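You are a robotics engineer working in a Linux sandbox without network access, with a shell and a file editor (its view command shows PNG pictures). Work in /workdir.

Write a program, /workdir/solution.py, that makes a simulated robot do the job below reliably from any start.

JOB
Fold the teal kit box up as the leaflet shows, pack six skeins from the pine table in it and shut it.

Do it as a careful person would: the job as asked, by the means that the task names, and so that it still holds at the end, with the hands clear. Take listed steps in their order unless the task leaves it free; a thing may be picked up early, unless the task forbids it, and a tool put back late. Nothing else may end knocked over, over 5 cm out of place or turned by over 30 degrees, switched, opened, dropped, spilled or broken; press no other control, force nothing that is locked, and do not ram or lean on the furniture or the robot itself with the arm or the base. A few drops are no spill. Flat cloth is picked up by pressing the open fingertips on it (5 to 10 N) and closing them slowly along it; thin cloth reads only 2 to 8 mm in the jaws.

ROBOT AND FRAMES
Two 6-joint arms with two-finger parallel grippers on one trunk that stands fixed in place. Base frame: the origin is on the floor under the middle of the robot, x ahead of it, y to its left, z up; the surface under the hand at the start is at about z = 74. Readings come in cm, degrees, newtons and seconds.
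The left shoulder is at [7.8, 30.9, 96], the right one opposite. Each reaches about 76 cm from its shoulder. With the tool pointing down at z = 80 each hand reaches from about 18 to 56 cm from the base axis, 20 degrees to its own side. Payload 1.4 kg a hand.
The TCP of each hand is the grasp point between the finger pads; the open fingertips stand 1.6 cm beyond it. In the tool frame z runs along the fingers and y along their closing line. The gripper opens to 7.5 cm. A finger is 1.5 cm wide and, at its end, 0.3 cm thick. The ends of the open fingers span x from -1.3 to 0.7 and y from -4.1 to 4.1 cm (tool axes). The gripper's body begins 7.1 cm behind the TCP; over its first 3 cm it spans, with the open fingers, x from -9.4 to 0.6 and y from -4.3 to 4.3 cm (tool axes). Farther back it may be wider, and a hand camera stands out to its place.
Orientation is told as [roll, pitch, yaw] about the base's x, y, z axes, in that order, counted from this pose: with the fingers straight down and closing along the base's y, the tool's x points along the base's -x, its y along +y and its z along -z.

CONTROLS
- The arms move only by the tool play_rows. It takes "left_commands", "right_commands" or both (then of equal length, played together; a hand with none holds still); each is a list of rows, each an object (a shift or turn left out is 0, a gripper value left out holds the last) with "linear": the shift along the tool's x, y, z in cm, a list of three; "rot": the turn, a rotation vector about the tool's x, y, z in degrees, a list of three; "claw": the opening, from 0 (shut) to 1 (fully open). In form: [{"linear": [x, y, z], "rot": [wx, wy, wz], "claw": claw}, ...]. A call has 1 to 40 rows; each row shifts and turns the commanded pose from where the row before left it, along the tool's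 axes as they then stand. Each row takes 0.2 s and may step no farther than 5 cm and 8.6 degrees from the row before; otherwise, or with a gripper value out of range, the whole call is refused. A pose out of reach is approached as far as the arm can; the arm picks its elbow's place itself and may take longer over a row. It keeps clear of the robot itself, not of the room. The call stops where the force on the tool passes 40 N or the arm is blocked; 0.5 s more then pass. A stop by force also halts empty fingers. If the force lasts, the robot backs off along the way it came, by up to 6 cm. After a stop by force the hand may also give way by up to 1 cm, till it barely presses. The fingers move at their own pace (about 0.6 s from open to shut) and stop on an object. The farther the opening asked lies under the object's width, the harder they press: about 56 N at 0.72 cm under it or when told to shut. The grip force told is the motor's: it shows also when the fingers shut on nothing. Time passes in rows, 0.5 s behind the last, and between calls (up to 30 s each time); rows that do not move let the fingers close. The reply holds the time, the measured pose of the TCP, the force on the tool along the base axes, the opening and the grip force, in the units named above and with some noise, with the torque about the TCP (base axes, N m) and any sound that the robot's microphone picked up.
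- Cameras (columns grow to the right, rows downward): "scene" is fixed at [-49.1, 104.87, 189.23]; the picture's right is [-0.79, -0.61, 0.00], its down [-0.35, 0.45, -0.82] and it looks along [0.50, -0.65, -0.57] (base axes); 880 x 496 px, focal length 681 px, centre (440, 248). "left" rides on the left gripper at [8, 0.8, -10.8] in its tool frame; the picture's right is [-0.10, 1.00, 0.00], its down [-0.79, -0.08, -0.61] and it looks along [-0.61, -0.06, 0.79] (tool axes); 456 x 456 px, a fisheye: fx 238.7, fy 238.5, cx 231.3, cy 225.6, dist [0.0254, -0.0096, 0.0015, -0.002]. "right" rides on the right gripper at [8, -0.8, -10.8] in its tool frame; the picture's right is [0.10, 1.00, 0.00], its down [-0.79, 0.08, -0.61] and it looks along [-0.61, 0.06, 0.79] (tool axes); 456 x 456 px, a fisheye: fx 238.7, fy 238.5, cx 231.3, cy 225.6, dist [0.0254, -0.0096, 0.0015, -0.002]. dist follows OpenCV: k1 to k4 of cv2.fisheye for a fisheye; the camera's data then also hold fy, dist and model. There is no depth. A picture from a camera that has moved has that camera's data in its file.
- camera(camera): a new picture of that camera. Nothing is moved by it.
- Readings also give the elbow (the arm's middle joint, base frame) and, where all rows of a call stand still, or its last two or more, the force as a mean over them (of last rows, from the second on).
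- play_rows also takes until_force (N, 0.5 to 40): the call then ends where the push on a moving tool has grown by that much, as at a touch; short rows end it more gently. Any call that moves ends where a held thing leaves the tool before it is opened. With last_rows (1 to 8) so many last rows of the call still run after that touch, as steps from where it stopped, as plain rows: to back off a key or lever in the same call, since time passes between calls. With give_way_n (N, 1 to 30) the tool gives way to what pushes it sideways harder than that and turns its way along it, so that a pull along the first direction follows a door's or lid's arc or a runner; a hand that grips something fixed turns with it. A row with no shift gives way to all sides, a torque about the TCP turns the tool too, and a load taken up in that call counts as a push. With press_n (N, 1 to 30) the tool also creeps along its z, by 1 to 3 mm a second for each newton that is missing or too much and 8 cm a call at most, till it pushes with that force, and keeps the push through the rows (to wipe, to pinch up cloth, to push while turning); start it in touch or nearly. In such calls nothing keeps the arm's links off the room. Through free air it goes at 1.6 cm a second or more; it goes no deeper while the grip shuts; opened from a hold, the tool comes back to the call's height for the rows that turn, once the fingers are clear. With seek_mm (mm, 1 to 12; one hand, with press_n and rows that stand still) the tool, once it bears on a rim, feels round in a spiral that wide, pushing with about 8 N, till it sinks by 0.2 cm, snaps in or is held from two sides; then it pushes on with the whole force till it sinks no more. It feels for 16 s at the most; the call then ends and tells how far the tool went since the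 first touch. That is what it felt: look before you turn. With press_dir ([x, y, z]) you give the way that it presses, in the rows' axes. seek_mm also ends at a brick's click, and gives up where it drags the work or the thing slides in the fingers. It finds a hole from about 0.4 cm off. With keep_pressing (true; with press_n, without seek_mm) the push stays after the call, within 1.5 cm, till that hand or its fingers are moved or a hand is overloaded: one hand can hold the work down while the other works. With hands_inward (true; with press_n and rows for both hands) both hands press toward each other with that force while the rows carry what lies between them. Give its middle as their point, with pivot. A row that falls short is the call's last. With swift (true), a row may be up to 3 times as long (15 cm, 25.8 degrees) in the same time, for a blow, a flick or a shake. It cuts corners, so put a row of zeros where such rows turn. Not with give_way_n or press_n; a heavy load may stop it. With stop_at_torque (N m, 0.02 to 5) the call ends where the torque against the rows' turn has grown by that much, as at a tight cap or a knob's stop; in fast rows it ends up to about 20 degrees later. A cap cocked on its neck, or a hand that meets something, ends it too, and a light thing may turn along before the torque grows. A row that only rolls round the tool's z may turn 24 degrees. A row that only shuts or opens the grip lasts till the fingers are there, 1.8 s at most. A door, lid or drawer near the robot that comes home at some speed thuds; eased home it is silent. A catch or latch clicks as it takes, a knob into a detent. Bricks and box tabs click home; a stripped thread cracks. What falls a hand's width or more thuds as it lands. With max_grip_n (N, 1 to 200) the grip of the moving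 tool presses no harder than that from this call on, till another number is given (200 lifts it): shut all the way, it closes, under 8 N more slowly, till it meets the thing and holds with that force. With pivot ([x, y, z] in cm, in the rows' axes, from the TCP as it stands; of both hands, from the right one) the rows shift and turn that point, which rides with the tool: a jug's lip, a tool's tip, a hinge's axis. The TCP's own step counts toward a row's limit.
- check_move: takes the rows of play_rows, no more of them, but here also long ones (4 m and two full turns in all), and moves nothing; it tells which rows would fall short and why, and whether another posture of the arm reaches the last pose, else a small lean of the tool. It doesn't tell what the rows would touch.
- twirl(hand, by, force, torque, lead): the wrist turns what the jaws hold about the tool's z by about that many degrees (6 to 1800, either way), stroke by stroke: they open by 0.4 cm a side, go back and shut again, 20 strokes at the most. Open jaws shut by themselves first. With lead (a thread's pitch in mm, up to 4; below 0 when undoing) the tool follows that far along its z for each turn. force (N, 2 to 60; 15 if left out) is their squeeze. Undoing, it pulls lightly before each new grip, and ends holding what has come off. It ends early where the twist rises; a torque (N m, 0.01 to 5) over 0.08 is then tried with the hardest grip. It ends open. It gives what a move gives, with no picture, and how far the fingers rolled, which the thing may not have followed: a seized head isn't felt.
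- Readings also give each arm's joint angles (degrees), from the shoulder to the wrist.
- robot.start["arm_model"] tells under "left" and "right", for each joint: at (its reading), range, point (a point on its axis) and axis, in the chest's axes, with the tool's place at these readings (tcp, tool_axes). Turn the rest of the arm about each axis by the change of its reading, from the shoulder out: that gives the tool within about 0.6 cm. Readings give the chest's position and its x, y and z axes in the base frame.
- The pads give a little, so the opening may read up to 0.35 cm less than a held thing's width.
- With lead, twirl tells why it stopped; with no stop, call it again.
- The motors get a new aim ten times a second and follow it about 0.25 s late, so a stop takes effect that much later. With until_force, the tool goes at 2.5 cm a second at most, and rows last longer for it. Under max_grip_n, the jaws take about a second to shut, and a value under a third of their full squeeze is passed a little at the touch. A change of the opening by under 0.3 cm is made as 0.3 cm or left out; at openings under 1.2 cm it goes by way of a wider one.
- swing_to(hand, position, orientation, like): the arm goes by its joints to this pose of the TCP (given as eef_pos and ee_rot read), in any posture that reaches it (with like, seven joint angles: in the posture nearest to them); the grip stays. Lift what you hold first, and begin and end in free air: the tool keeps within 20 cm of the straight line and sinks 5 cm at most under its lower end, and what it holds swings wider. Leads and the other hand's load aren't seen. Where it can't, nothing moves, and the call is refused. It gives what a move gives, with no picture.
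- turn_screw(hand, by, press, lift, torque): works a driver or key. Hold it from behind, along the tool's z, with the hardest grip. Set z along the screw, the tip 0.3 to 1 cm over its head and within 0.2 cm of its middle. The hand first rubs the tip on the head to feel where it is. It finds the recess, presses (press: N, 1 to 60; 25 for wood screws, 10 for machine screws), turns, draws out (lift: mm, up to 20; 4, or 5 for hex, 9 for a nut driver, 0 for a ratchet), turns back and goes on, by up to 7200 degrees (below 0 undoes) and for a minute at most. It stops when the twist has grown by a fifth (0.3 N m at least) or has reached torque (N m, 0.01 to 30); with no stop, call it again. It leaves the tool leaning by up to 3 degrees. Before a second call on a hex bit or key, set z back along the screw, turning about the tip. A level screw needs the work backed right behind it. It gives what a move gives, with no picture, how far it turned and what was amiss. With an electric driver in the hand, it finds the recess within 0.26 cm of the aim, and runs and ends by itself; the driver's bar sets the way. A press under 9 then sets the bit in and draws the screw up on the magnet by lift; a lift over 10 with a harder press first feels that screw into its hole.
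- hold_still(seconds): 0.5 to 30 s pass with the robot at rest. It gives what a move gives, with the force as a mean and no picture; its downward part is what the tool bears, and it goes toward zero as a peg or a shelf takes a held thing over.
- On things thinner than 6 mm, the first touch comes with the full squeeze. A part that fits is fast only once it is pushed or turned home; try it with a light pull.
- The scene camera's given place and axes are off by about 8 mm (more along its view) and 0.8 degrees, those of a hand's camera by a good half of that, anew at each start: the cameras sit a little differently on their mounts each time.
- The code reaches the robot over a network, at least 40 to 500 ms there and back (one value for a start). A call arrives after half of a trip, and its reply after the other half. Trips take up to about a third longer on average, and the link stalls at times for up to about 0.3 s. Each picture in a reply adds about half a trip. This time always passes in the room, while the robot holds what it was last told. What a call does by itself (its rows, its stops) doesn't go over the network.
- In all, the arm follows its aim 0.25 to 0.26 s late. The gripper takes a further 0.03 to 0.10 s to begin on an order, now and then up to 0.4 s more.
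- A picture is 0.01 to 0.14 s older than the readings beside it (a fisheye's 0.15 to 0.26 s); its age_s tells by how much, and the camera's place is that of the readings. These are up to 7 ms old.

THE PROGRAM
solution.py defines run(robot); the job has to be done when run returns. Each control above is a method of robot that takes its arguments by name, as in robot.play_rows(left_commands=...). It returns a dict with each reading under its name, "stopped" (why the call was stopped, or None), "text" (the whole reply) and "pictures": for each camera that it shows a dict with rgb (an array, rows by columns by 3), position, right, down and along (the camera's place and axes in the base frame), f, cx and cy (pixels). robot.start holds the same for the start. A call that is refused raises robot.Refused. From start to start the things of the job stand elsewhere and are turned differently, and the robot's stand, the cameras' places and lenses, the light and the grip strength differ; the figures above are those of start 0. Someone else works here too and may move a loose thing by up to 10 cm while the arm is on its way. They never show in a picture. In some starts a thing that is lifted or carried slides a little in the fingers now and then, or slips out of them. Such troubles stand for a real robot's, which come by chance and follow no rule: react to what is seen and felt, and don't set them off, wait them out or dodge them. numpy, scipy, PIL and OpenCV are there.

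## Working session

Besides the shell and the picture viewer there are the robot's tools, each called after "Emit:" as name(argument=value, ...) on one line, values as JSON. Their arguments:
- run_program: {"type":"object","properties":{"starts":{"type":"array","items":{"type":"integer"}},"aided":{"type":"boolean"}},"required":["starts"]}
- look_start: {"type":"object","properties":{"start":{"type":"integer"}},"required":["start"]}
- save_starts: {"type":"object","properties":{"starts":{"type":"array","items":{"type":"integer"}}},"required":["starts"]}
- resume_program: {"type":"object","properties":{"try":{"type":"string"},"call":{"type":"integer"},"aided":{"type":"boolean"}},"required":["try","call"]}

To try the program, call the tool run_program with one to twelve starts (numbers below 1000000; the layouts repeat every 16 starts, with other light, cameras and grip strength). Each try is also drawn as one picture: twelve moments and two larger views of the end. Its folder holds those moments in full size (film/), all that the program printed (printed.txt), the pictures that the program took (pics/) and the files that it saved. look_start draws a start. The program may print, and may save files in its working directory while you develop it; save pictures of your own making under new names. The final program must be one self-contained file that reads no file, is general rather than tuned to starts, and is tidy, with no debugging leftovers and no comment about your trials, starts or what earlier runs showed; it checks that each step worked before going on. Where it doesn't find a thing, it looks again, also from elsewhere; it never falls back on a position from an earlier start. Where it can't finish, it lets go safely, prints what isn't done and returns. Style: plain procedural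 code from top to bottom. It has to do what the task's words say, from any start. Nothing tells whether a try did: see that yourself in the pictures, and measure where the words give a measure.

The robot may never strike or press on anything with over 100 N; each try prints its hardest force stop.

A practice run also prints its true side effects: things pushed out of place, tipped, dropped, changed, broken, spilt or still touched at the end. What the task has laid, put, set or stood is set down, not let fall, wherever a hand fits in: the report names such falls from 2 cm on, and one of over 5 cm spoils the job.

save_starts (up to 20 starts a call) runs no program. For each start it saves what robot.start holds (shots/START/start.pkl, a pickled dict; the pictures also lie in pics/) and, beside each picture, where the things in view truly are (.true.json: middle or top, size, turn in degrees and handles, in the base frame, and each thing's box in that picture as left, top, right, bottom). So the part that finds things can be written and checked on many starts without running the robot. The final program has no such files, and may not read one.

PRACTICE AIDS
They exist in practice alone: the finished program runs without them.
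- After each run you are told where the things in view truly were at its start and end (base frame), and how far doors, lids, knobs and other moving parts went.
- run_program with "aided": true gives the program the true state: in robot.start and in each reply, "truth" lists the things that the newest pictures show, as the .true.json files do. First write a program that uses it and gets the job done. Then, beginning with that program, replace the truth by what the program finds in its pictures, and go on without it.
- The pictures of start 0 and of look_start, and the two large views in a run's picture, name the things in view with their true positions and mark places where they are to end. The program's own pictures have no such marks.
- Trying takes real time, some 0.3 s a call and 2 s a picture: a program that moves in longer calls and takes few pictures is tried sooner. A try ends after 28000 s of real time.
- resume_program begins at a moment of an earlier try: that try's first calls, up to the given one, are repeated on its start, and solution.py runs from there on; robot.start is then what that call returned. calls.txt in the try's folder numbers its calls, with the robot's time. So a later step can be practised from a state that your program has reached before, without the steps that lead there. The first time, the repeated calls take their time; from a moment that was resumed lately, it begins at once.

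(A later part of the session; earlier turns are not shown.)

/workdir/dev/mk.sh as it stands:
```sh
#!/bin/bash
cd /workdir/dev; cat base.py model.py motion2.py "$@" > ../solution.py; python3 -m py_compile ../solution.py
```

```bash
cd /workdir; ./mk.sh; cp solution.py final/v2.py; cp -r src src_103; wc solution.py; cat src/k_shut.py; cat mk.sh
```

```text
1791 solution.py
 1791 10804 79387 solution.py


# ------------------------------------------------------------------ shutting the lid

BACK = 89       # a lid that is pushed forward first stands the back wall up, and only then bends at its own crease
TUCKED = 107    # a flap that is bent this far, or up to 10 degrees farther, goes in past the inner wall


def at_corner(s, slope, flap, behind, radius, onward=0., down=1., gap=None, tilt=None, spin=0.):
    """The waypoint with one fingertip on the lid, `behind` the flap's crease, and the other on the flap, `radius` beyond it.

    slope is the lid's angle from where it lay flat; the fingers press with `onward` toward its own crease and `down` on its face.
    """
    back = min(BACK, slope - 5)
    frames = panel_frames({'back': back, 'lid': slope - back, 'flap': flap})
    far, near = apply(frames[INDEX['lid']], [24.4 - behind, .5, -.15]), apply(frames[INDEX['flap']], [24.4 + radius, .5, -.05])
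    tilt = np.degrees(np.arctan2(far[2] - near[2], far[0] - near[0])) if tilt is None else tilt
    push = frames[INDEX['lid'], :3, :3] @ [-onward, 0, down]
    return waypoint(s, rot(-Y * tilt) @ stance(-90, 25, spin), far, np.linalg.norm(far - near) if gap is None else gap, 1, push)


def over_lid(s, x, z, lean, down=0.):
    return waypoint(s, rot(-Y * lean) @ stance(-90, 25), [x, .5, z], OPEN, 1, -down * Z)


def behind_box(s, off=0., onward=0., y=-1.2):
    """The waypoint with shut fingertips on the back wall, or this far off it."""
    return waypoint(s, stance(-115, 54, 51), [7.4 + off, y, 3.7], 0, 0, -onward * X)


def confirm_way(s):
    """A hand that the lid holds up or pushes aside ends the try."""
    x, _, z = S.box[:3, :3].T @ (true_pose(s) @ TIP - S.hand[s].goal.pose)[:3, 3]
    if abs(x) > 2.2 or z > 1:
        raise Mishap('the lid does not follow the hand')


def take_corner(s):
    """Push the lid forward with one finger, and bring the other one down on the flap."""
    x, _, z = apply(panel_frames(S.angles)[INDEX['lid']], [24.4, 0, 0]) + 1.4 * X
    now, flap = S.angles['back'] + S.angles.get('lid', 0), S.angles['flap'] + 3
    if now < 80:
        travel(s, over_lid(s, x - 3, z + 9, 15))
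        go(s, over_lid(s, x, z + 5, 15), over_lid(s, x + .3, z - 1.8, 10))
        go(s, *[at_corner(s, slope, flap, behind, 2.4, 0, 1, OPEN, tilt)
                for slope, behind, tilt in ((now + 6, 2.2, 8), (max(70, now + 8), 1.8, 0), (90, 1.4, -10))], speed=10)
    else:
        travel(s, over_lid(s, x, z + 6, -12))
        go(s, over_lid(s, x, z - 1, -15), speed=8)
    go(s, at_corner(s, 115, flap, .9, 2.4, 0, 1, OPEN, -20, 30), speed=10)
    go(s, at_corner(s, 115, flap, .9, 2.4, 0, 1, 3.4, -20, 30), speed=2.5)
    go(s, at_corner(s, 115, flap, .9, 2.4, 0, 1, 3.1, -20), speed=5)
    confirm_way(s)
    go(s, at_corner(s, 115, flap + 8, 1.2, 2.1, 1), at_corner(s, 115, 85, 2, 2.7, 3, .3), at_corner(s, 115, 96, 2.8, 2.6, 4.3, .3), speed=4)


def get_behind(s):
    """Let go of the front wall and go round the box to its back, with the wrist kept clear of what stands farther off."""
    go(s, at_front_wall(s, 0, 0), at_front_wall(s, 0, 2), at_front_wall(s, 0, 2), at_front_wall(s, 2.5, 2), speed=8)
    go(s, waypoint(s, stance(-90, 45), [-4, 15, 8], 2), waypoint(s, stance(-70, 45, 10), [11, 13, 7]),
       waypoint(s, stance(-85, 50, 30), [11, 3, 5]), behind_box(s, 1.6, 0, -.5), speed=12)
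    go(s, behind_box(s, 0, 1), speed=4)


def press_lid(s):
    """Press the lid down level with one fingertip, and give its creases time to set."""
    for down in range(2, 11, 2):
        go(s, over_lid(s, -1.8, 5.1, -10, down), speed=3)
        if fingertip(s)[2] < 5.25:
            break
    wait(7)
    go(s, over_lid(s, -1.8, 6, -10), speed=3)


def corner_angles(s):
    """The lid's slope and the flap's angle, reckoned from the fingertips on these two and from those on the back wall."""
    near, far = apply(inv(S.box) @ true_pose(s) @ TIP, np.outer([-s, s], Y * opening(s) / 2)) @ [1, 0, 1j]
    root = fingertip(-s)[0] - .45 + 4.8j
    slope = np.angle(far - root) + .3 / abs(far - root)
    return np.degrees(slope), np.angle((near - root) / np.exp(1j * slope) - 12.8, deg=True)


def tuck_flap(s):
    """Lower the lid while the flap is bent step by step and then kept bent, till the flap's edge is behind the inner wall."""
    def lower(slope, flap, onward, down=.7, radius=2.3, gap=None, tilt=None):
        move({s: [at_corner(s, slope, flap, 3.7, radius, onward, down, gap, tilt)], -s: [behind_box(-s, 0, .8 * onward)]}, speed=5)

    flap, onward = 90, 4
    for first in (0, 2, 2):
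        for slope in (128, 136, 143, 149, 154, 158)[first:]:
            lower(slope, flap, onward)
            confirm_way(s)
            reached, bent = corner_angles(s)
            onward += np.clip((np.clip(bent, min(flap, TUCKED), TUCKED + 10) - bent) / 15, -1.5, .8)
            flap = np.clip(flap + 10 * np.sign(np.clip(bent, TUCKED, TUCKED + 10) - bent), 90, 120)
        for slope in (167, 170, 173, 176):      # the lid may lag, but it only stops where the flap meets the wall's top
            lower(slope, flap, onward, 1.5)
            before, (reached, bent) = reached, corner_angles(s)
            if reached > 165.5 or reached < before + 1 or bent < 100:
                break
        if reached > 164.3:
            lower(slope, 90, 1, 2.5)
            return lower(slope + 1, 85, 0, 3, 1, 5.2, -10)     # takes the near fingertip away
        flap, onward = min(flap + 10, 120), onward + 1
    raise Mishap('the flap does not go in')


def close_lid(s):
    """One hand bends the flap in while it lowers the lid. The other holds the box, first by its front and then from behind."""
    pull_box(S.place)
    hold_front(-s)
    take_corner(s)
    get_behind(-s)
    tuck_flap(s)
    press_lid(s)
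    go(-s, behind_box(-s, 2, 0, -.5), waypoint(-s, stance(-85, 50, 30), [11, 3, 6]), waypoint(-s, stance(-70, 45, 10), [10, 13, 10]))
    home(-s)
    let_go(s, 19)


def shut():
    def close():
        if S.angles['back'] + S.angles.get('lid', 0) < 150:
            if S.angles.get('lid', 0) > 35:     # with its crease gone soft, the lid no longer stands the back wall up
                raise GiveUp('the lid has sprung open')
            return close_lid(1)
        travel(1, over_lid(1, -1.8, 13, -10))
        press_lid(1)
        let_go(1, 19)

    def check():
        wait(10)
        inspect(1, ['back', 'lid'], [dict(back=88, lid=91, flap=88), dict(back=51, lid=50, flap=58), dict(back=48, lid=15, flap=54)])
        home(1)
        return S.angles['back'] > 76 and S.angles['back'] + S.angles['lid'] > 174

    work('the lid is not shut', close, check, 5)
#!/bin/bash
# mk.sh [dev [UNTIL]] : build solution.py from src
cd /workdir; cat src/[a-z]_*.py > /tmp/all.py 2>/dev/null
cat $(ls src/[a-su-z]_*.py) > solution.py
if [ "$1" = dev ]; then cat src/dev.py >> solution.py; echo "UNTIL = '$2'" >> solution.py; fi
python3 -m py_compile solution.py && wc -l solution.py
```

Emit:
run_program(starts=[4000,4001,4002,4003,4004,4005,4006,4007,4008,4009,4010,4011])

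```text
start 4000: the program ran to its end; ended at 391 s after 269 calls; force stops 0; side effects: none; picture: runs/103_start4000/film.png
truly, at the start (base frame, cm): teal kit box middle [45.6, -8.0, 74.1], turned -67.0 degrees; skein middle [35.0, -28.5, 75.3], turned -88.0 degrees; teal kit box inside top [45.8, -8.0, 74.3], turned -67.0 degrees; skein middle [45.0, 17.9, 75.3], turned 171.0 degrees; skein middle [42.3, -30.1, 75.3], turned -27.0 degrees; skein middle [53.2, 16.0, 75.3], turned -110.0 degrees; skein middle [52.6, -27.5, 75.3], turned 31.0 degrees; skein middle [67.1, 16.0, 75.3], turned -102.0 degrees; leaf pair middle [37.5, 47.4, 79.5], turned 0.0 degrees; leaf pair middle [37.5, 52.6, 79.5], turned 0.0 degrees; leaf pair middle [37.5, 42.2, 79.5], turned 0.0 degrees; leaf pair middle [37.5, 37.0, 79.5], turned 0.0 degrees; leaf stand middle [37.5, 42.2, 75.5], turned -90.0 degrees; teal kit box inner wall middle [32.2, -13.7, 74.1], turned to -0.0 degrees (shut 90.0, open 0.0); teal kit box right front ear middle [41.5, -22.8, 74.1], turned to -0.0 degrees (shut 90.0, open 0.0); teal kit box wall top middle [34.6, -12.7, 74.1], turned to -0.0 degrees (shut 90.0, open 0.0)
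truly, at the end (base frame, cm): teal kit box middle [45.6, -8.0, 74.2], turned -67.0 degrees; skein middle [44.9, 20.4, 75.3], turned -180.0 degrees; teal kit box inside top [45.8, -8.0, 74.3], turned -67.0 degrees; skein middle [53.0, 21.2, 75.3], turned -117.0 degrees; skein middle [36.3, 20.5, 75.3], turned -90.0 degrees; skein middle [35.0, -28.5, 75.3], turned -88.0 degrees; skein middle [52.6, -27.5, 75.3], turned 31.0 degrees; skein middle [42.3, -30.1, 75.3], turned -27.0 degrees; leaf pair middle [37.5, 31.8, 79.5], turned 0.0 degrees; leaf pair middle [37.5, 37.0, 79.5], turned 0.0 degrees; teal kit box right front ear middle [41.5, -22.8, 74.2], turned to 0.0 degrees (shut 90.0, open 0.0); leaf pair middle [37.5, 42.2, 79.5], turned 0.0 degrees; teal kit box inner wall middle [32.2, -13.7, 74.2], turned to -0.0 degrees (shut 90.0, open 0.0); teal kit box wall top middle [34.6, -12.7, 74.2], turned to -0.0 degrees (shut 90.0, open 0.0); leaf stand middle [37.5, 42.2, 75.5], turned -90.0 degrees; teal kit box front wall middle [37.1, -11.6, 74.2], turned to 0.0 degrees (shut 90.0, open 0.0)
truly, parts that move: teal kit box inner wall turns from 90 (shut) to 0 (open) degrees: -0 at the start, -0 to -0 on the way, -0 at the end; teal kit box right front ear turns from 90 (shut) to 0 (open) degrees: -0 at the start, -0 to -0 on the way, 0 at the end; teal kit box wall top turns from 90 (shut) to 0 (open) degrees: -0 at the start, -0 to -0 on the way, -0 at the end; teal kit box front wall turns from 90 (shut) to 0 (open) degrees: -0 at the start, -0 to -0 on the way, 0 at the end; teal kit box left side turns from 90 (shut) to 0 (open) degrees: 0 at the start, 0 to 0 on the way, 0 at the end; teal kit box left front ear turns from 90 (shut) to 0 (open) degrees: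 -0 at the start, -0 to -0 on the way, 0 at the end; teal kit box left back ear turns from 90 (shut) to 0 (open) degrees: 0 at the start, 0 to 0 on the way, 0 at the end; teal kit box right side turns from 90 (shut) to 0 (open) degrees: 0 at the start, 0 to 0 on the way, 0 at the end
Stopped: the skeins could not be set aside. Not done: making room, the sides, the front ears, the front wall, the inner wall, the back ears, the back wall, the left wing, the right wing, the flap, packing, shutting the lid.

start 4001: the program ran to its end; ended at 1365 s after 800 calls; force stops 0; side effects: none; picture: runs/103_start4001/film.png
truly, at the start (base frame, cm): teal kit box middle [37.3, -3.4, 74.1], turned -81.0 degrees; skein middle [36.5, 20.0, 75.3], turned -168.0 degrees; teal kit box inside top [37.4, -3.4, 74.3], turned -81.0 degrees; skein middle [45.1, 20.4, 75.3], turned -124.0 degrees; skein middle [57.9, 20.7, 75.3], turned -76.0 degrees; skein middle [52.0, -22.5, 75.3], turned 23.0 degrees; skein middle [36.9, -27.2, 75.3], turned -85.0 degrees; skein middle [44.2, -25.5, 75.3], turned -23.0 degrees; long flipper middle [29.2, -63.0, 74.9], turned -94.0 degrees; short flipper middle [38.6, -62.7, 75.0], turned -87.0 degrees; leaf pair middle [32.5, 47.2, 79.5], turned 0.0 degrees; leaf pair middle [32.5, 42.0, 79.5], turned 0.0 degrees; leaf pair middle [32.5, 52.4, 79.5], turned 0.0 degrees; leaf pair middle [32.5, 36.8, 79.5], turned 0.0 degrees; leaf stand middle [32.5, 47.2, 75.5], turned -90.0 degrees; turtle tail middle [47.5, -60.8, 74.8], turned -90.0 degrees
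truly, at the end (base frame, cm): leaf pair middle [32.5, 36.8, 79.5], turned 0.0 degrees; leaf pair middle [32.5, 42.0, 79.5], turned 0.0 degrees; teal kit box left lid wing middle [34.3, 9.4, 77.2], turned to 94.8 degrees (shut 90.0, open 0.0); teal kit box left side middle [33.9, 10.0, 76.5], turned to 89.4 degrees (shut 90.0, open 0.0); teal kit box right lid wing middle [34.3, -8.7, 77.2], turned to 95.0 degrees (shut 90.0, open 0.0); teal kit box right side middle [33.9, -9.4, 76.5], turned to 89.4 degrees (shut 90.0, open 0.0); leaf pair middle [32.5, 47.2, 79.5], turned 0.0 degrees; leaf stand middle [32.5, 47.2, 75.5], turned -90.0 degrees; leaf pair middle [32.5, 52.4, 79.5], turned 0.0 degrees; teal kit box lid middle [34.6, 0.3, 79.0], turned to 91.8 degrees (shut 90.0, open 0.0); teal kit box wall top middle [27.3, 0.3, 78.9], turned to 79.4 degrees (shut 90.0, open 0.0); teal kit box lid flap middle [28.1, 0.3, 77.1], turned to 87.7 degrees (shut 90.0, open 0.0); teal kit box inner wall middle [27.7, 0.3, 76.7], turned to 99.6 degrees (shut 90.0, open 0.0); teal kit box front wall middle [27.0, 0.3, 76.5], turned to 89.5 degrees (shut 90.0, open 0.0); teal kit box back wall middle [40.9, 0.3, 76.5], turned to 87.2 degrees (shut 90.0, open 0.0); leaf pair middle [32.5, 57.6, 79.5], turned 0.0 degrees
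truly, parts that move: teal kit box left side turns from 90 (shut) to 0 (open) degrees: 0 at the start, 0 to 160.1 on the way, 89.4 at the end; teal kit box right front ear turns from 90 (shut) to 0 (open) degrees: -0 at the start, -77.8 to 151.2 on the way, 89.6 at the end; teal kit box right side turns from 90 (shut) to 0 (open) degrees: 0 at the start, 0 to 160.5 on the way, 89.4 at the end; teal kit box right back ear turns from 90 (shut) to 0 (open) degrees: 0 at the start, -77.8 to 151.8 on the way, 89.4 at the end; teal kit box left back ear turns from 90 (shut) to 0 (open) degrees: 0 at the start, -76.2 to 151.8 on the way, 89.4 at the end; teal kit box left front ear turns from 90 (shut) to 0 (open) degrees: -0 at the start, -76.3 to 150.5 on the way, 89.6 at the end; teal kit box back wall turns from 90 (shut) to 0 (open) degrees: -0 at the start, -0.9 to 90.5 on the way, 87.2 at the end; teal kit box front wall turns from 90 (shut) to 0 (open) degrees: -0 at the start, -0 to 90.6 on the way, 89.5 at the end

start 4002: the program ran to its end; ended at 1390 s after 778 calls; force stops 0; side effects: none; picture: runs/103_start4002/film.png
truly, at the start (base frame, cm): teal kit box middle [32.5, -4.9, 74.1], turned -97.0 degrees; skein middle [47.7, -28.4, 75.3], turned -8.0 degrees; teal kit box inside top [32.6, -4.9, 74.3], turned -97.0 degrees; skein middle [41.2, 15.8, 75.3], turned -141.0 degrees; skein middle [27.2, -29.0, 75.3], turned -44.0 degrees; skein middle [32.3, 14.8, 75.3], turned -171.0 degrees; skein middle [62.3, 9.3, 75.3], turned -82.0 degrees; skein middle [36.8, -28.5, 75.3], turned -7.0 degrees; teal kit box left front ear middle [24.6, 8.2, 74.1], turned to -0.0 degrees (shut 90.0, open 0.0); teal kit box left side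 middle [34.0, 7.1, 74.1], turned to 0.0 degrees (shut 90.0, open 0.0); teal kit box front wall middle [23.2, -3.7, 74.1], turned to -0.0 degrees (shut 90.0, open 0.0); teal kit box wall top middle [20.6, -3.4, 74.1], turned to -0.0 degrees (shut 90.0, open 0.0); teal kit box inner wall middle [18.0, -3.0, 74.1], turned to -0.0 degrees (shut 90.0, open 0.0); teal kit box left back ear middle [43.1, 5.9, 74.1], turned to 0.0 degrees (shut 90.0, open 0.0); teal kit box right side middle [30.9, -16.8, 74.1], turned to 0.0 degrees (shut 90.0, open 0.0); teal kit box back wall middle [41.7, -6.0, 74.1], turned to -0.0 degrees (shut 90.0, open 0.0)
truly, at the end (base frame, cm): teal kit box inside top [34.1, 0.5, 74.3], turned -89.0 degrees; leaf pair middle [27.5, 31.8, 79.5], turned 0.0 degrees; leaf pair middle [27.5, 37.0, 79.5], turned 0.0 degrees; leaf pair middle [27.5, 42.2, 79.5], turned 0.0 degrees; teal kit box left side middle [33.8, 10.2, 76.5], turned to 89.9 degrees (shut 90.0, open 0.0); teal kit box left lid wing middle [34.2, 9.6, 77.0], turned to 93.6 degrees (shut 90.0, open 0.0); teal kit box right side middle [34.0, -9.2, 76.5], turned to 89.3 degrees (shut 90.0, open 0.0); leaf stand middle [27.5, 42.2, 75.5], turned -90.0 degrees; teal kit box right lid wing middle [34.5, -8.5, 77.0], turned to 94.8 degrees (shut 90.0, open 0.0); leaf pair middle [27.5, 47.4, 79.5], turned 0.0 degrees; teal kit box lid middle [34.6, 0.5, 78.8], turned to 93.4 degrees (shut 90.0, open 0.0); leaf pair middle [27.5, 52.6, 79.5], turned 0.0 degrees; teal kit box wall top middle [27.3, 0.4, 78.9], turned to 80.5 degrees (shut 90.0, open 0.0); teal kit box lid flap middle [28.1, 0.4, 76.7], turned to 86.2 degrees (shut 90.0, open 0.0); teal kit box inner wall middle [27.7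, 0.4, 76.7], turned to 98.5 degrees (shut 90.0, open 0.0); teal kit box front wall middle [27.0, 0.4, 76.5], turned to 89.5 degrees (shut 90.0, open 0.0)
truly, parts that move: teal kit box left front ear turns from 90 (shut) to 0 (open) degrees: -0 at the start, -77 to 150.6 on the way, 89.6 at the end; teal kit box left side turns from 90 (shut) to 0 (open) degrees: 0 at the start, 0 to 160.3 on the way, 89.9 at the end; teal kit box front wall turns from 90 (shut) to 0 (open) degrees: -0 at the start, -0 to 90.6 on the way, 89.5 at the end; teal kit box wall top turns from 90 (shut) to 0 (open) degrees: -0 at the start, -0.1 to 98.2 on the way, 80.5 at the end; teal kit box inner wall turns from 90 (shut) to 0 (open) degrees: -0 at the start, -0 to 112.1 on the way, 98.5 at the end; teal kit box left back ear turns from 90 (shut) to 0 (open) degrees: 0 at the start, -77 to 151.8 on the way, 89.4 at the end; teal kit box right side turns from 90 (shut) to 0 (open) degrees: 0 at the start, 0 to 159.9 on the way, 89.3 at the end; teal kit box back wall turns from 90 (shut) to 0 (open) degrees: -0 at the start, -0.9 to 90.5 on the way, 87.4 at the end

start 4003: the program ran to its end; ended at 1523 s after 783 calls; force stops 0; side effects: none; picture: runs/103_start4003/film.png
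truly, at the start (base frame, cm): teal kit box middle [39.6, -1.9, 74.1], turned -110.0 degrees; skein middle [29.2, -20.4, 75.3], turned -94.0 degrees; teal kit box inside top [39.7, -1.9, 74.3], turned -110.0 degrees; skein middle [50.9, -26.3, 75.3], turned 29.0 degrees; skein middle [28.3, 20.6, 75.3], turned -148.0 degrees; skein middle [40.6, -24.9, 75.3], turned -34.0 degrees; skein middle [48.2, 21.3, 75.3], turned -133.0 degrees; skein middle [69.5, 10.7, 75.3], turned -111.0 degrees; leaf pair middle [32.5, 52.4, 79.5], turned 0.0 degrees; leaf pair middle [32.5, 47.2, 79.5], turned 0.0 degrees; leaf pair middle [32.5, 57.6, 79.5], turned 0.0 degrees; leaf pair middle [32.5, 42.0, 79.5], turned 0.0 degrees; leaf stand middle [32.5, 47.2, 75.5], turned -90.0 degrees; teal kit box right side middle [35.5, -13.2, 74.1], turned to 0.0 degrees (shut 90.0, open 0.0); leaf pair middle [32.5, 36.8, 79.5], turned 0.0 degrees; white planter middle [44.5, 59.5, 76.7], turned -90.0 degrees
truly, at the end (base frame, cm): teal kit box middle [33.6, 0.9, 74.1], turned -92.0 degrees; teal kit box inside top [33.7, 0.9, 74.3], turned -92.0 degrees; leaf pair middle [32.5, 36.8, 79.5], turned 0.0 degrees; leaf pair middle [32.5, 42.0, 79.5], turned 0.0 degrees; teal kit box left side middle [33.9, 10.5, 76.5], turned to 89.5 degrees (shut 90.0, open 0.0); teal kit box left lid wing middle [34.4, 10.0, 76.9], turned to 91.0 degrees (shut 90.0, open 0.0); teal kit box right side middle [33.2, -8.8, 76.5], turned to 89.5 degrees (shut 90.0, open 0.0); teal kit box right lid wing middle [33.7, -8.2, 76.9], turned to 94.7 degrees (shut 90.0, open 0.0); leaf pair middle [32.5, 47.2, 79.5], turned 0.0 degrees; leaf stand middle [32.5, 47.2, 75.5], turned -90.0 degrees; leaf pair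 middle [32.5, 52.4, 79.5], turned 0.0 degrees; teal kit box wall top middle [27.0, 1.1, 78.9], turned to 80.2 degrees (shut 90.0, open 0.0); teal kit box lid middle [34.3, 0.9, 78.7], turned to 94.0 degrees (shut 90.0, open 0.0); teal kit box lid flap middle [27.8, 1.1, 76.6], turned to 85.7 degrees (shut 90.0, open 0.0); teal kit box inner wall middle [27.3, 1.1, 76.7], turned to 98.8 degrees (shut 90.0, open 0.0); teal kit box front wall middle [26.6, 1.2, 76.5], turned to 89.5 degrees (shut 90.0, open 0.0)
truly, parts that move: teal kit box right side turns from 90 (shut) to 0 (open) degrees: 0 at the start, 0 to 160 on the way, 89.5 at the end; teal kit box right back ear turns from 90 (shut) to 0 (open) degrees: 0 at the start, -76 to 150.1 on the way, 89.4 at the end; teal kit box right front ear turns from 90 (shut) to 0 (open) degrees: -0 at the start, -76.1 to 151.6 on the way, 89.6 at the end; teal kit box left front ear turns from 90 (shut) to 0 (open) degrees: -0 at the start, -76.4 to 150.4 on the way, 89.6 at the end; teal kit box right lid wing turns from 90 (shut) to 0 (open) degrees: 0 at the start, -1.1 to 160.9 on the way, 94.7 at the end; teal kit box left side turns from 90 (shut) to 0 (open) degrees: 0 at the start, 0 to 160.1 on the way, 89.5 at the end; teal kit box front wall turns from 90 (shut) to 0 (open) degrees: -0 at the start, -0 to 90.6 on the way, 89.5 at the end; teal kit box wall top turns from 90 (shut) to 0 (open) degrees: -0 at the start, -0.4 to 98.2 on the way, 80.2 at the end

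start 4004: the program ran to its end; ended at 1557 s after 903 calls; force stops 1, the hardest at 40 N; side effects: none; picture: runs/103_start4004/film.png
truly, at the start (base frame, cm): teal kit box middle [41.4, -5.2, 74.1], turned -118.0 degrees; skein middle [61.7, 10.8, 75.3], turned -101.0 degrees; teal kit box inside top [41.6, -5.3, 74.3], turned -118.0 degrees; skein middle [39.4, -27.3, 75.3], turned -83.0 degrees; skein middle [64.7, 3.4, 75.3], turned -172.0 degrees; skein middle [47.4, -33.9, 75.3], turned -48.0 degrees; skein middle [56.2, -31.9, 75.3], turned 17.0 degrees; skein middle [45.4, 17.5, 75.3], turned 161.0 degrees; leaf pair middle [37.5, 42.2, 79.5], turned 0.0 degrees; leaf pair middle [37.5, 37.0, 79.5], turned 0.0 degrees; leaf pair middle [37.5, 47.4, 79.5], turned 0.0 degrees; long flipper middle [34.2, -68.0, 74.9], turned -94.0 degrees; leaf pair middle [37.5, 31.8, 79.5], turned 0.0 degrees; leaf pair middle [37.5, 52.6, 79.5], turned 0.0 degrees; leaf stand middle [37.5, 42.2, 75.5], turned -90.0 degrees; short flipper middle [43.6, -67.7, 75.0], turned -87.0 degrees
truly, at the end (base frame, cm): teal kit box inside top [34.4, 0.7, 74.3], turned -89.0 degrees; leaf pair middle [37.5, 31.8, 79.5], turned 0.0 degrees; leaf pair middle [37.5, 37.0, 79.5], turned 0.0 degrees; leaf pair middle [37.5, 42.2, 79.5], turned 0.0 degrees; teal kit box left side middle [34.1, 10.4, 76.5], turned to 89.7 degrees (shut 90.0, open 0.0); teal kit box left lid wing middle [34.6, 9.8, 76.8], turned to 93.6 degrees (shut 90.0, open 0.0); leaf stand middle [37.5, 42.2, 75.5], turned -90.0 degrees; teal kit box right side middle [34.4, -8.9, 76.5], turned to 90.1 degrees (shut 90.0, open 0.0); teal kit box right lid wing middle [34.9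, -8.3, 76.8], turned to 94.1 degrees (shut 90.0, open 0.0); leaf pair middle [37.5, 47.4, 79.5], turned 0.0 degrees; teal kit box lid middle [34.9, 0.8, 78.6], turned to 94.7 degrees (shut 90.0, open 0.0); teal kit box wall top middle [27.6, 0.6, 78.9], turned to 84.2 degrees (shut 90.0, open 0.0); leaf pair middle [37.5, 52.6, 79.5], turned 0.0 degrees; teal kit box inner wall middle [28.0, 0.6, 76.6], turned to 94.8 degrees (shut 90.0, open 0.0); teal kit box lid flap middle [28.5, 0.7, 76.4], turned to 84.9 degrees (shut 90.0, open 0.0); teal kit box front wall middle [27.3, 0.6, 76.5], turned to 89.4 degrees (shut 90.0, open 0.0)
truly, parts that move: teal kit box left front ear turns from 90 (shut) to 0 (open) degrees: -0 at the start, -75 to 151.3 on the way, 89.6 at the end; teal kit box right side turns from 90 (shut) to 0 (open) degrees: 0 at the start, 0 to 160 on the way, 90.1 at the end; teal kit box right back ear turns from 90 (shut) to 0 (open) degrees: 0 at the start, -76.1 to 151.5 on the way, 89.4 at the end; teal kit box right front ear turns from 90 (shut) to 0 (open) degrees: -0 at the start, -76.2 to 150.6 on the way, 89.6 at the end; teal kit box left side turns from 90 (shut) to 0 (open) degrees: 0 at the start, 0 to 159.7 on the way, 89.7 at the end; teal kit box front wall turns from 90 (shut) to 0 (open) degrees: -0 at the start, -0 to 90.6 on the way, 89.4 at the end; teal kit box wall top turns from 90 (shut) to 0 (open) degrees: -0 at the start, -0 to 98.6 on the way, 84.2 at the end; teal kit box inner wall turns from 90 (shut) to 0 (open) degrees: -0 at the start, -0 to 100.1 on the way, 94.8 at the end

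start 4005: the program ran to its end; ended at 1451 s after 871 calls; force stops 0; side effects: none; picture: runs/103_start4005/film.png
truly, at the start (base frame, cm): teal kit box middle [47.1, -2.3, 74.1], turned -88.0 degrees; skein middle [30.9, 13.0, 75.3], turned 147.0 degrees; teal kit box inside top [47.2, -2.3, 74.3], turned -88.0 degrees; skein middle [44.4, 17.7, 75.3], turned -140.0 degrees; skein middle [52.2, -22.7, 75.3], turned 16.0 degrees; skein middle [38.3, -24.4, 75.3], turned -21.0 degrees; skein middle [28.9, -29.2, 75.3], turned -46.0 degrees; skein middle [53.7, 18.0, 75.3], turned -116.0 degrees; teal kit box right front ear middle [38.0, -14.6, 74.1], turned to -0.0 degrees (shut 90.0, open 0.0); teal kit box left front ear middle [37.2, 9.3, 74.1], turned to -0.0 degrees (shut 90.0, open 0.0); teal kit box right side middle [47.5, -14.3, 74.1], turned to 0.0 degrees (shut 90.0, open 0.0); teal kit box inner wall middle [32.5, -2.8, 74.1], turned to 0.0 degrees (shut 90.0, open 0.0); teal kit box wall top middle [35.1, -2.7, 74.1], turned to -0.0 degrees (shut 90.0, open 0.0); teal kit box left side middle [46.6, 9.7, 74.1], turned to 0.0 degrees (shut 90.0, open 0.0); teal kit box front wall middle [37.8, -2.6, 74.1], turned to -0.0 degrees (shut 90.0, open 0.0); leaf pair middle [32.5, 31.8, 79.5], turned 0.0 degrees
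truly, at the end (base frame, cm): teal kit box inside top [33.9, 0.7, 74.3], turned -90.0 degrees; leaf pair middle [32.5, 31.8, 79.5], turned 0.0 degrees; leaf pair middle [32.5, 37.0, 79.5], turned 0.0 degrees; leaf pair middle [32.5, 42.2, 79.5], turned 0.0 degrees; teal kit box left side middle [33.7, 10.4, 76.5], turned to 90.2 degrees (shut 90.0, open 0.0); teal kit box left lid wing middle [34.3, 9.8, 76.8], turned to 94.8 degrees (shut 90.0, open 0.0); leaf stand middle [32.5, 42.2, 75.5], turned -90.0 degrees; teal kit box right side middle [33.7, -8.9, 76.5], turned to 90.1 degrees (shut 90.0, open 0.0); leaf pair middle [32.5, 47.4, 79.5], turned 0.0 degrees; teal kit box lid middle [34.4, 0.7, 78.5], turned to 95.4 degrees (shut 90.0, open 0.0); teal kit box wall top middle [27.1, 0.7, 78.9], turned to 79.6 degrees (shut 90.0, open 0.0); leaf pair middle [32.5, 52.6, 79.5], turned 0.0 degrees; teal kit box inner wall middle [27.5, 0.7, 76.7], turned to 99.4 degrees (shut 90.0, open 0.0); teal kit box lid flap middle [28.0, 0.7, 76.3], turned to 84.3 degrees (shut 90.0, open 0.0); teal kit box front wall middle [26.8, 0.7, 76.5], turned to 89.5 degrees (shut 90.0, open 0.0); teal kit box back wall middle [40.7, 0.7, 76.5], turned to 87.5 degrees (shut 90.0, open 0.0)
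truly, parts that move: teal kit box right front ear turns from 90 (shut) to 0 (open) degrees: -0 at the start, -75.7 to 150.4 on the way, 89.6 at the end; teal kit box left front ear turns from 90 (shut) to 0 (open) degrees: -0 at the start, -76.8 to 150.8 on the way, 89.6 at the end; teal kit box right side turns from 90 (shut) to 0 (open) degrees: 0 at the start, 0 to 159.9 on the way, 90.1 at the end; teal kit box inner wall turns from 90 (shut) to 0 (open) degrees: 0 at the start, 0 to 109.6 on the way, 99.4 at the end; teal kit box wall top turns from 90 (shut) to 0 (open) degrees: -0 at the start, -0.3 to 98.3 on the way, 79.6 at the end; teal kit box left side turns from 90 (shut) to 0 (open) degrees: 0 at the start, 0 to 160.2 on the way, 90.2 at the end; teal kit box front wall turns from 90 (shut) to 0 (open) degrees: -0 at the start, -0 to 90.6 on the way, 89.5 at the end; teal kit box left back ear turns from 90 (shut) to 0 (open) degrees: 0 at the start, -76.7 to 151.2 on the way, 89.4 at the end

start 4006: the program ran to its end; ended at 1328 s after 796 calls; force stops 0; side effects: none; picture: runs/103_start4006/film.png
truly, at the start (base frame, cm): teal kit box middle [32.4, -3.8, 74.1], turned -96.0 degrees; skein middle [61.5, 10.8, 75.3], turned -134.0 degrees; teal kit box inside top [32.6, -3.8, 74.3], turned -96.0 degrees; skein middle [39.5, -28.5, 75.3], turned -20.0 degrees; skein middle [29.8, 15.1, 75.3], turned 171.0 degrees; skein middle [31.6, -27.8, 75.3], turned -54.0 degrees; skein middle [42.7, 17.7, 75.3], turned -147.0 degrees; skein middle [47.1, -33.2, 75.3], turned 12.0 degrees; teal kit box left front ear middle [24.2, 9.1, 74.1], turned to -0.0 degrees (shut 90.0, open 0.0); teal kit box right side middle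 [31.1, -15.7, 74.1], turned to 0.0 degrees (shut 90.0, open 0.0); teal kit box right back ear middle [40.3, -16.7, 74.1], turned to 0.0 degrees (shut 90.0, open 0.0); teal kit box left side middle [33.7, 8.2, 74.1], turned to 0.0 degrees (shut 90.0, open 0.0); teal kit box front wall middle [23.2, -2.8, 74.1], turned to -0.0 degrees (shut 90.0, open 0.0); teal kit box wall top middle [20.5, -2.5, 74.1], turned to -0.0 degrees (shut 90.0, open 0.0); teal kit box inner wall middle [17.9, -2.3, 74.1], turned to -0.0 degrees (shut 90.0, open 0.0); teal kit box right front ear middle [21.7, -14.7, 74.1], turned to -0.0 degrees (shut 90.0, open 0.0)
truly, at the end (base frame, cm): teal kit box inside top [34.1, -0.1, 74.3], turned -91.0 degrees; leaf pair middle [27.5, 31.8, 79.5], turned 0.0 degrees; leaf pair middle [27.5, 37.0, 79.5], turned 0.0 degrees; leaf pair middle [27.5, 42.2, 79.5], turned 0.0 degrees; teal kit box left side middle [34.1, 9.5, 76.5], turned to 89.8 degrees (shut 90.0, open 0.0); teal kit box right side middle [33.8, -9.8, 76.5], turned to 90.1 degrees (shut 90.0, open 0.0); teal kit box left lid wing middle [34.5, 9.0, 76.8], turned to 92.4 degrees (shut 90.0, open 0.0); teal kit box right lid wing middle [34.3, -9.2, 76.8], turned to 93.8 degrees (shut 90.0, open 0.0); leaf stand middle [27.5, 42.2, 75.5], turned -90.0 degrees; leaf pair middle [27.5, 47.4, 79.5], turned 0.0 degrees; leaf pair middle [27.5, 52.6, 79.5], turned 0.0 degrees; teal kit box wall top middle [27.3, 0.0, 78.9], turned to 81.4 degrees (shut 90.0, open 0.0); teal kit box lid middle [34.6, -0.1, 78.6], turned to 94.6 degrees (shut 90.0, open 0.0); teal kit box inner wall middle [27.7, -0.1, 76.6], turned to 97.7 degrees (shut 90.0, open 0.0); teal kit box lid flap middle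 [28.2, -0.1, 76.5], turned to 85.1 degrees (shut 90.0, open 0.0); teal kit box front wall middle [27.0, 0.0, 76.5], turned to 89.5 degrees (shut 90.0, open 0.0)
truly, parts that move: teal kit box left front ear turns from 90 (shut) to 0 (open) degrees: -0 at the start, -77.4 to 150.9 on the way, 89.6 at the end; teal kit box right side turns from 90 (shut) to 0 (open) degrees: 0 at the start, 0 to 159.6 on the way, 90.1 at the end; teal kit box right back ear turns from 90 (shut) to 0 (open) degrees: 0 at the start, -74.8 to 150.7 on the way, 89.4 at the end; teal kit box left side turns from 90 (shut) to 0 (open) degrees: 0 at the start, 0 to 160.4 on the way, 89.8 at the end; teal kit box front wall turns from 90 (shut) to 0 (open) degrees: -0 at the start, -0 to 90.6 on the way, 89.5 at the end; teal kit box wall top turns from 90 (shut) to 0 (open) degrees: -0 at the start, -0.2 to 98.3 on the way, 81.4 at the end; teal kit box inner wall turns from 90 (shut) to 0 (open) degrees: -0 at the start, -0 to 108.9 on the way, 97.7 at the end; teal kit box right front ear turns from 90 (shut) to 0 (open) degrees: -0 at the start, -74.8 to 150.9 on the way, 89.6 at the end

start 4007: the program ran to its end; ended at 1292 s after 735 calls; force stops 0; side effects: none; picture: runs/103_start4007/film.png
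truly, at the start (base frame, cm): teal kit box middle [38.8, 3.0, 74.1], turned -88.0 degrees; skein middle [23.3, -20.6, 75.3], turned -82.0 degrees; teal kit box inside top [39.0, 3.0, 74.3], turned -88.0 degrees; skein middle [47.6, 26.2, 75.3], turned -132.0 degrees; skein middle [30.4, 23.2, 75.3], turned -168.0 degrees; skein middle [47.4, -24.0, 75.3], turned 50.0 degrees; skein middle [39.3, 24.1, 75.3], turned -139.0 degrees; skein middle [30.8, -19.7, 75.3], turned -31.0 degrees; teal kit box left side middle [38.5, 15.0, 74.1], turned to 0.0 degrees (shut 90.0, open 0.0); teal kit box left front ear middle [29.0, 14.7, 74.1], turned to -0.0 degrees (shut 90.0, open 0.0); teal kit box left back ear middle [47.7, 15.3, 74.1], turned to 0.0 degrees (shut 90.0, open 0.0); teal kit box right front ear middle [29.7, -9.3, 74.1], turned to -0.0 degrees (shut 90.0, open 0.0); teal kit box right side middle [39.2, -9.0, 74.1], turned to 0.0 degrees (shut 90.0, open 0.0); teal kit box front wall middle [29.5, 2.7, 74.1], turned to -0.0 degrees (shut 90.0, open 0.0); teal kit box wall top middle [26.8, 2.7, 74.1], turned to -0.0 degrees (shut 90.0, open 0.0); teal kit box back wall middle [48.1, 3.3, 74.1], turned to -0.0 degrees (shut 90.0, open 0.0)
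truly, at the end (base frame, cm): teal kit box inside top [34.1, 0.6, 74.3], turned -91.0 degrees; leaf pair middle [27.5, 41.8, 79.5], turned 0.0 degrees; teal kit box left side middle [34.1, 10.3, 76.5], turned to 89.5 degrees (shut 90.0, open 0.0); teal kit box left lid wing middle [34.6, 9.7, 76.9], turned to 94.0 degrees (shut 90.0, open 0.0); teal kit box right side middle [33.8, -9.0, 76.5], turned to 89.7 degrees (shut 90.0, open 0.0); teal kit box right lid wing middle [34.2, -8.5, 76.9], turned to 93.5 degrees (shut 90.0, open 0.0); leaf pair middle [27.5, 47.0, 79.5], turned 0.0 degrees; leaf pair middle [27.5, 52.2, 79.5], turned 0.0 degrees; teal kit box wall top middle [27.3, 0.7, 78.9], turned to 80.9 degrees (shut 90.0, open 0.0); teal kit box lid middle [34.6, 0.6, 78.6], turned to 94.5 degrees (shut 90.0, open 0.0); teal kit box inner wall middle [27.7, 0.7, 76.6], turned to 98.1 degrees (shut 90.0, open 0.0); teal kit box lid flap middle [28.2, 0.7, 76.5], turned to 85.2 degrees (shut 90.0, open 0.0); teal kit box front wall middle [27.0, 0.7, 76.5], turned to 89.5 degrees (shut 90.0, open 0.0); leaf stand middle [27.5, 52.2, 75.5], turned -90.0 degrees; teal kit box back wall middle [40.9, 0.5, 76.5], turned to 87.5 degrees (shut 90.0, open 0.0); leaf pair middle [27.5, 57.4, 79.5], turned 0.0 degrees
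truly, parts that move: teal kit box left side turns from 90 (shut) to 0 (open) degrees: 0 at the start, 0 to 160.3 on the way, 89.5 at the end; teal kit box left front ear turns from 90 (shut) to 0 (open) degrees: -0 at the start, -76.9 to 150.8 on the way, 89.6 at the end; teal kit box left back ear turns from 90 (shut) to 0 (open) degrees: 0 at the start, -76.9 to 151.6 on the way, 89.6 at the end; teal kit box right front ear turns from 90 (shut) to 0 (open) degrees: -0 at the start, -77.5 to 150.9 on the way, 89.6 at the end; teal kit box right side turns from 90 (shut) to 0 (open) degrees: 0 at the start, 0 to 160.4 on the way, 89.7 at the end; teal kit box front wall turns from 90 (shut) to 0 (open) degrees: -0 at the start, -0 to 90.6 on the way, 89.5 at the end; teal kit box wall top turns from 90 (shut) to 0 (open) degrees: -0 at the start, -0.2 to 98.4 on the way, 80.9 at the end; teal kit box back wall turns from 90 (shut) to 0 (open) degrees: -0 at the start, -0.9 to 90.5 on the way, 87.5 at the end

start 4008: the program ran to its end; ended at 1604 s after 786 calls; force stops 0; side effects: none; picture: runs/103_start4008/film.png
truly, at the start (base frame, cm): teal kit box middle [36.8, -2.6, 74.1], turned -85.0 degrees; skein middle [54.0, 17.4, 75.3], turned -85.0 degrees; teal kit box inside top [37.0, -2.6, 74.3], turned -85.0 degrees; skein middle [35.5, -32.7, 75.3], turned -12.0 degrees; skein middle [46.3, -30.7, 75.3], turned 2.0 degrees; skein middle [27.8, -30.8, 75.3], turned -63.0 degrees; skein middle [44.5, 14.6, 75.4], turned -140.0 degrees; skein middle [35.1, 17.0, 75.3], turned -178.0 degrees; leaf pair middle [27.5, 42.2, 79.5], turned 0.0 degrees; leaf pair middle [27.5, 47.4, 79.5], turned 0.0 degrees; leaf pair middle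 [27.5, 37.0, 79.5], turned 0.0 degrees; leaf pair middle [27.5, 52.6, 79.5], turned 0.0 degrees; leaf pair middle [27.5, 31.8, 79.5], turned 0.0 degrees; leaf stand middle [27.5, 42.2, 75.5], turned -90.0 degrees; teal kit box right front ear middle [28.5, -15.5, 74.1], turned to -0.0 degrees (shut 90.0, open 0.0); teal kit box right side middle [37.9, -14.6, 74.1], turned to 0.0 degrees (shut 90.0, open 0.0)
truly, at the end (base frame, cm): teal kit box inside top [34.2, 0.7, 74.3], turned -90.0 degrees; leaf pair middle [27.5, 31.8, 79.5], turned 0.0 degrees; leaf pair middle [27.5, 37.0, 79.5], turned 0.0 degrees; leaf pair middle [27.5, 42.2, 79.5], turned 0.0 degrees; teal kit box left side middle [34.0, 10.4, 76.5], turned to 90.3 degrees (shut 90.0, open 0.0); teal kit box left lid wing middle [34.4, 9.8, 76.8], turned to 95.1 degrees (shut 90.0, open 0.0); leaf stand middle [27.5, 42.2, 75.5], turned -90.0 degrees; teal kit box right side middle [34.0, -8.9, 76.5], turned to 89.6 degrees (shut 90.0, open 0.0); leaf pair middle [27.5, 47.4, 79.5], turned 0.0 degrees; teal kit box lid middle [34.6, 0.7, 78.5], turned to 94.3 degrees (shut 90.0, open 0.0); teal kit box wall top middle [27.4, 0.7, 78.9], turned to 80.8 degrees (shut 90.0, open 0.0); leaf pair middle [27.5, 52.6, 79.5], turned 0.0 degrees; teal kit box inner wall middle [27.8, 0.7, 76.6], turned to 98.2 degrees (shut 90.0, open 0.0); teal kit box lid flap middle [28.2, 0.7, 76.3], turned to 85.6 degrees (shut 90.0, open 0.0); teal kit box front wall middle [27.1, 0.7, 76.5], turned to 89.5 degrees (shut 90.0, open 0.0); teal kit box back wall middle [41.0, 0.8, 76.5], turned to 88.5 degrees (shut 90.0, open 0.0)
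truly, parts that move: teal kit box right front ear turns from 90 (shut) to 0 (open) degrees: -0 at the start, -77.2 to 150.4 on the way, 89.6 at the end; teal kit box right side turns from 90 (shut) to 0 (open) degrees: 0 at the start, 0 to 160.3 on the way, 89.6 at the end; teal kit box left side turns from 90 (shut) to 0 (open) degrees: -0 at the start, -0 to 159.9 on the way, 90.3 at the end; teal kit box left back ear turns from 90 (shut) to 0 (open) degrees: -0 at the start, -75.7 to 150.9 on the way, 89.5 at the end; teal kit box back wall turns from 90 (shut) to 0 (open) degrees: 0 at the start, -1 to 90.5 on the way, 88.5 at the end; teal kit box left front ear turns from 90 (shut) to 0 (open) degrees: -0 at the start, -75.7 to 150.9 on the way, 89.6 at the end; teal kit box front wall turns from 90 (shut) to 0 (open) degrees: -0 at the start, -0 to 90.6 on the way, 89.5 at the end; teal kit box left lid wing turns from 90 (shut) to 0 (open) degrees: 0 at the start, -1.1 to 161.2 on the way, 95.1 at the end

start 4009: the program ran to its end; ended at 1415 s after 842 calls; force stops 0; side effects: none; picture: runs/103_start4009/film.png
truly, at the start (base frame, cm): teal kit box middle [46.7, -0.7, 74.1], turned -90.0 degrees; skein middle [46.6, 21.4, 75.3], turned -173.0 degrees; teal kit box inside top [46.8, -0.7, 74.3], turned -90.0 degrees; skein middle [35.9, -21.1, 75.3], turned -96.0 degrees; skein middle [64.6, 22.0, 75.3], turned -119.0 degrees; skein middle [41.5, -27.6, 75.3], turned 1.0 degrees; skein middle [54.9, 18.9, 75.3], turned -139.0 degrees; skein middle [49.8, -30.9, 75.3], turned 54.0 degrees; leaf pair middle [37.5, 47.2, 79.5], turned 0.0 degrees; leaf pair middle [37.5, 42.0, 79.5], turned 0.0 degrees; leaf pair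 middle [37.5, 52.4, 79.5], turned 0.0 degrees; leaf pair middle [37.5, 36.8, 79.5], turned 0.0 degrees; teal kit box right front ear middle [37.2, -12.8, 74.1], turned to -0.0 degrees (shut 90.0, open 0.0); leaf stand middle [37.5, 47.2, 75.5], turned -90.0 degrees; leaf pair middle [37.5, 57.6, 79.5], turned 0.0 degrees; teal kit box right side middle [46.7, -12.7, 74.1], turned to 0.0 degrees (shut 90.0, open 0.0)
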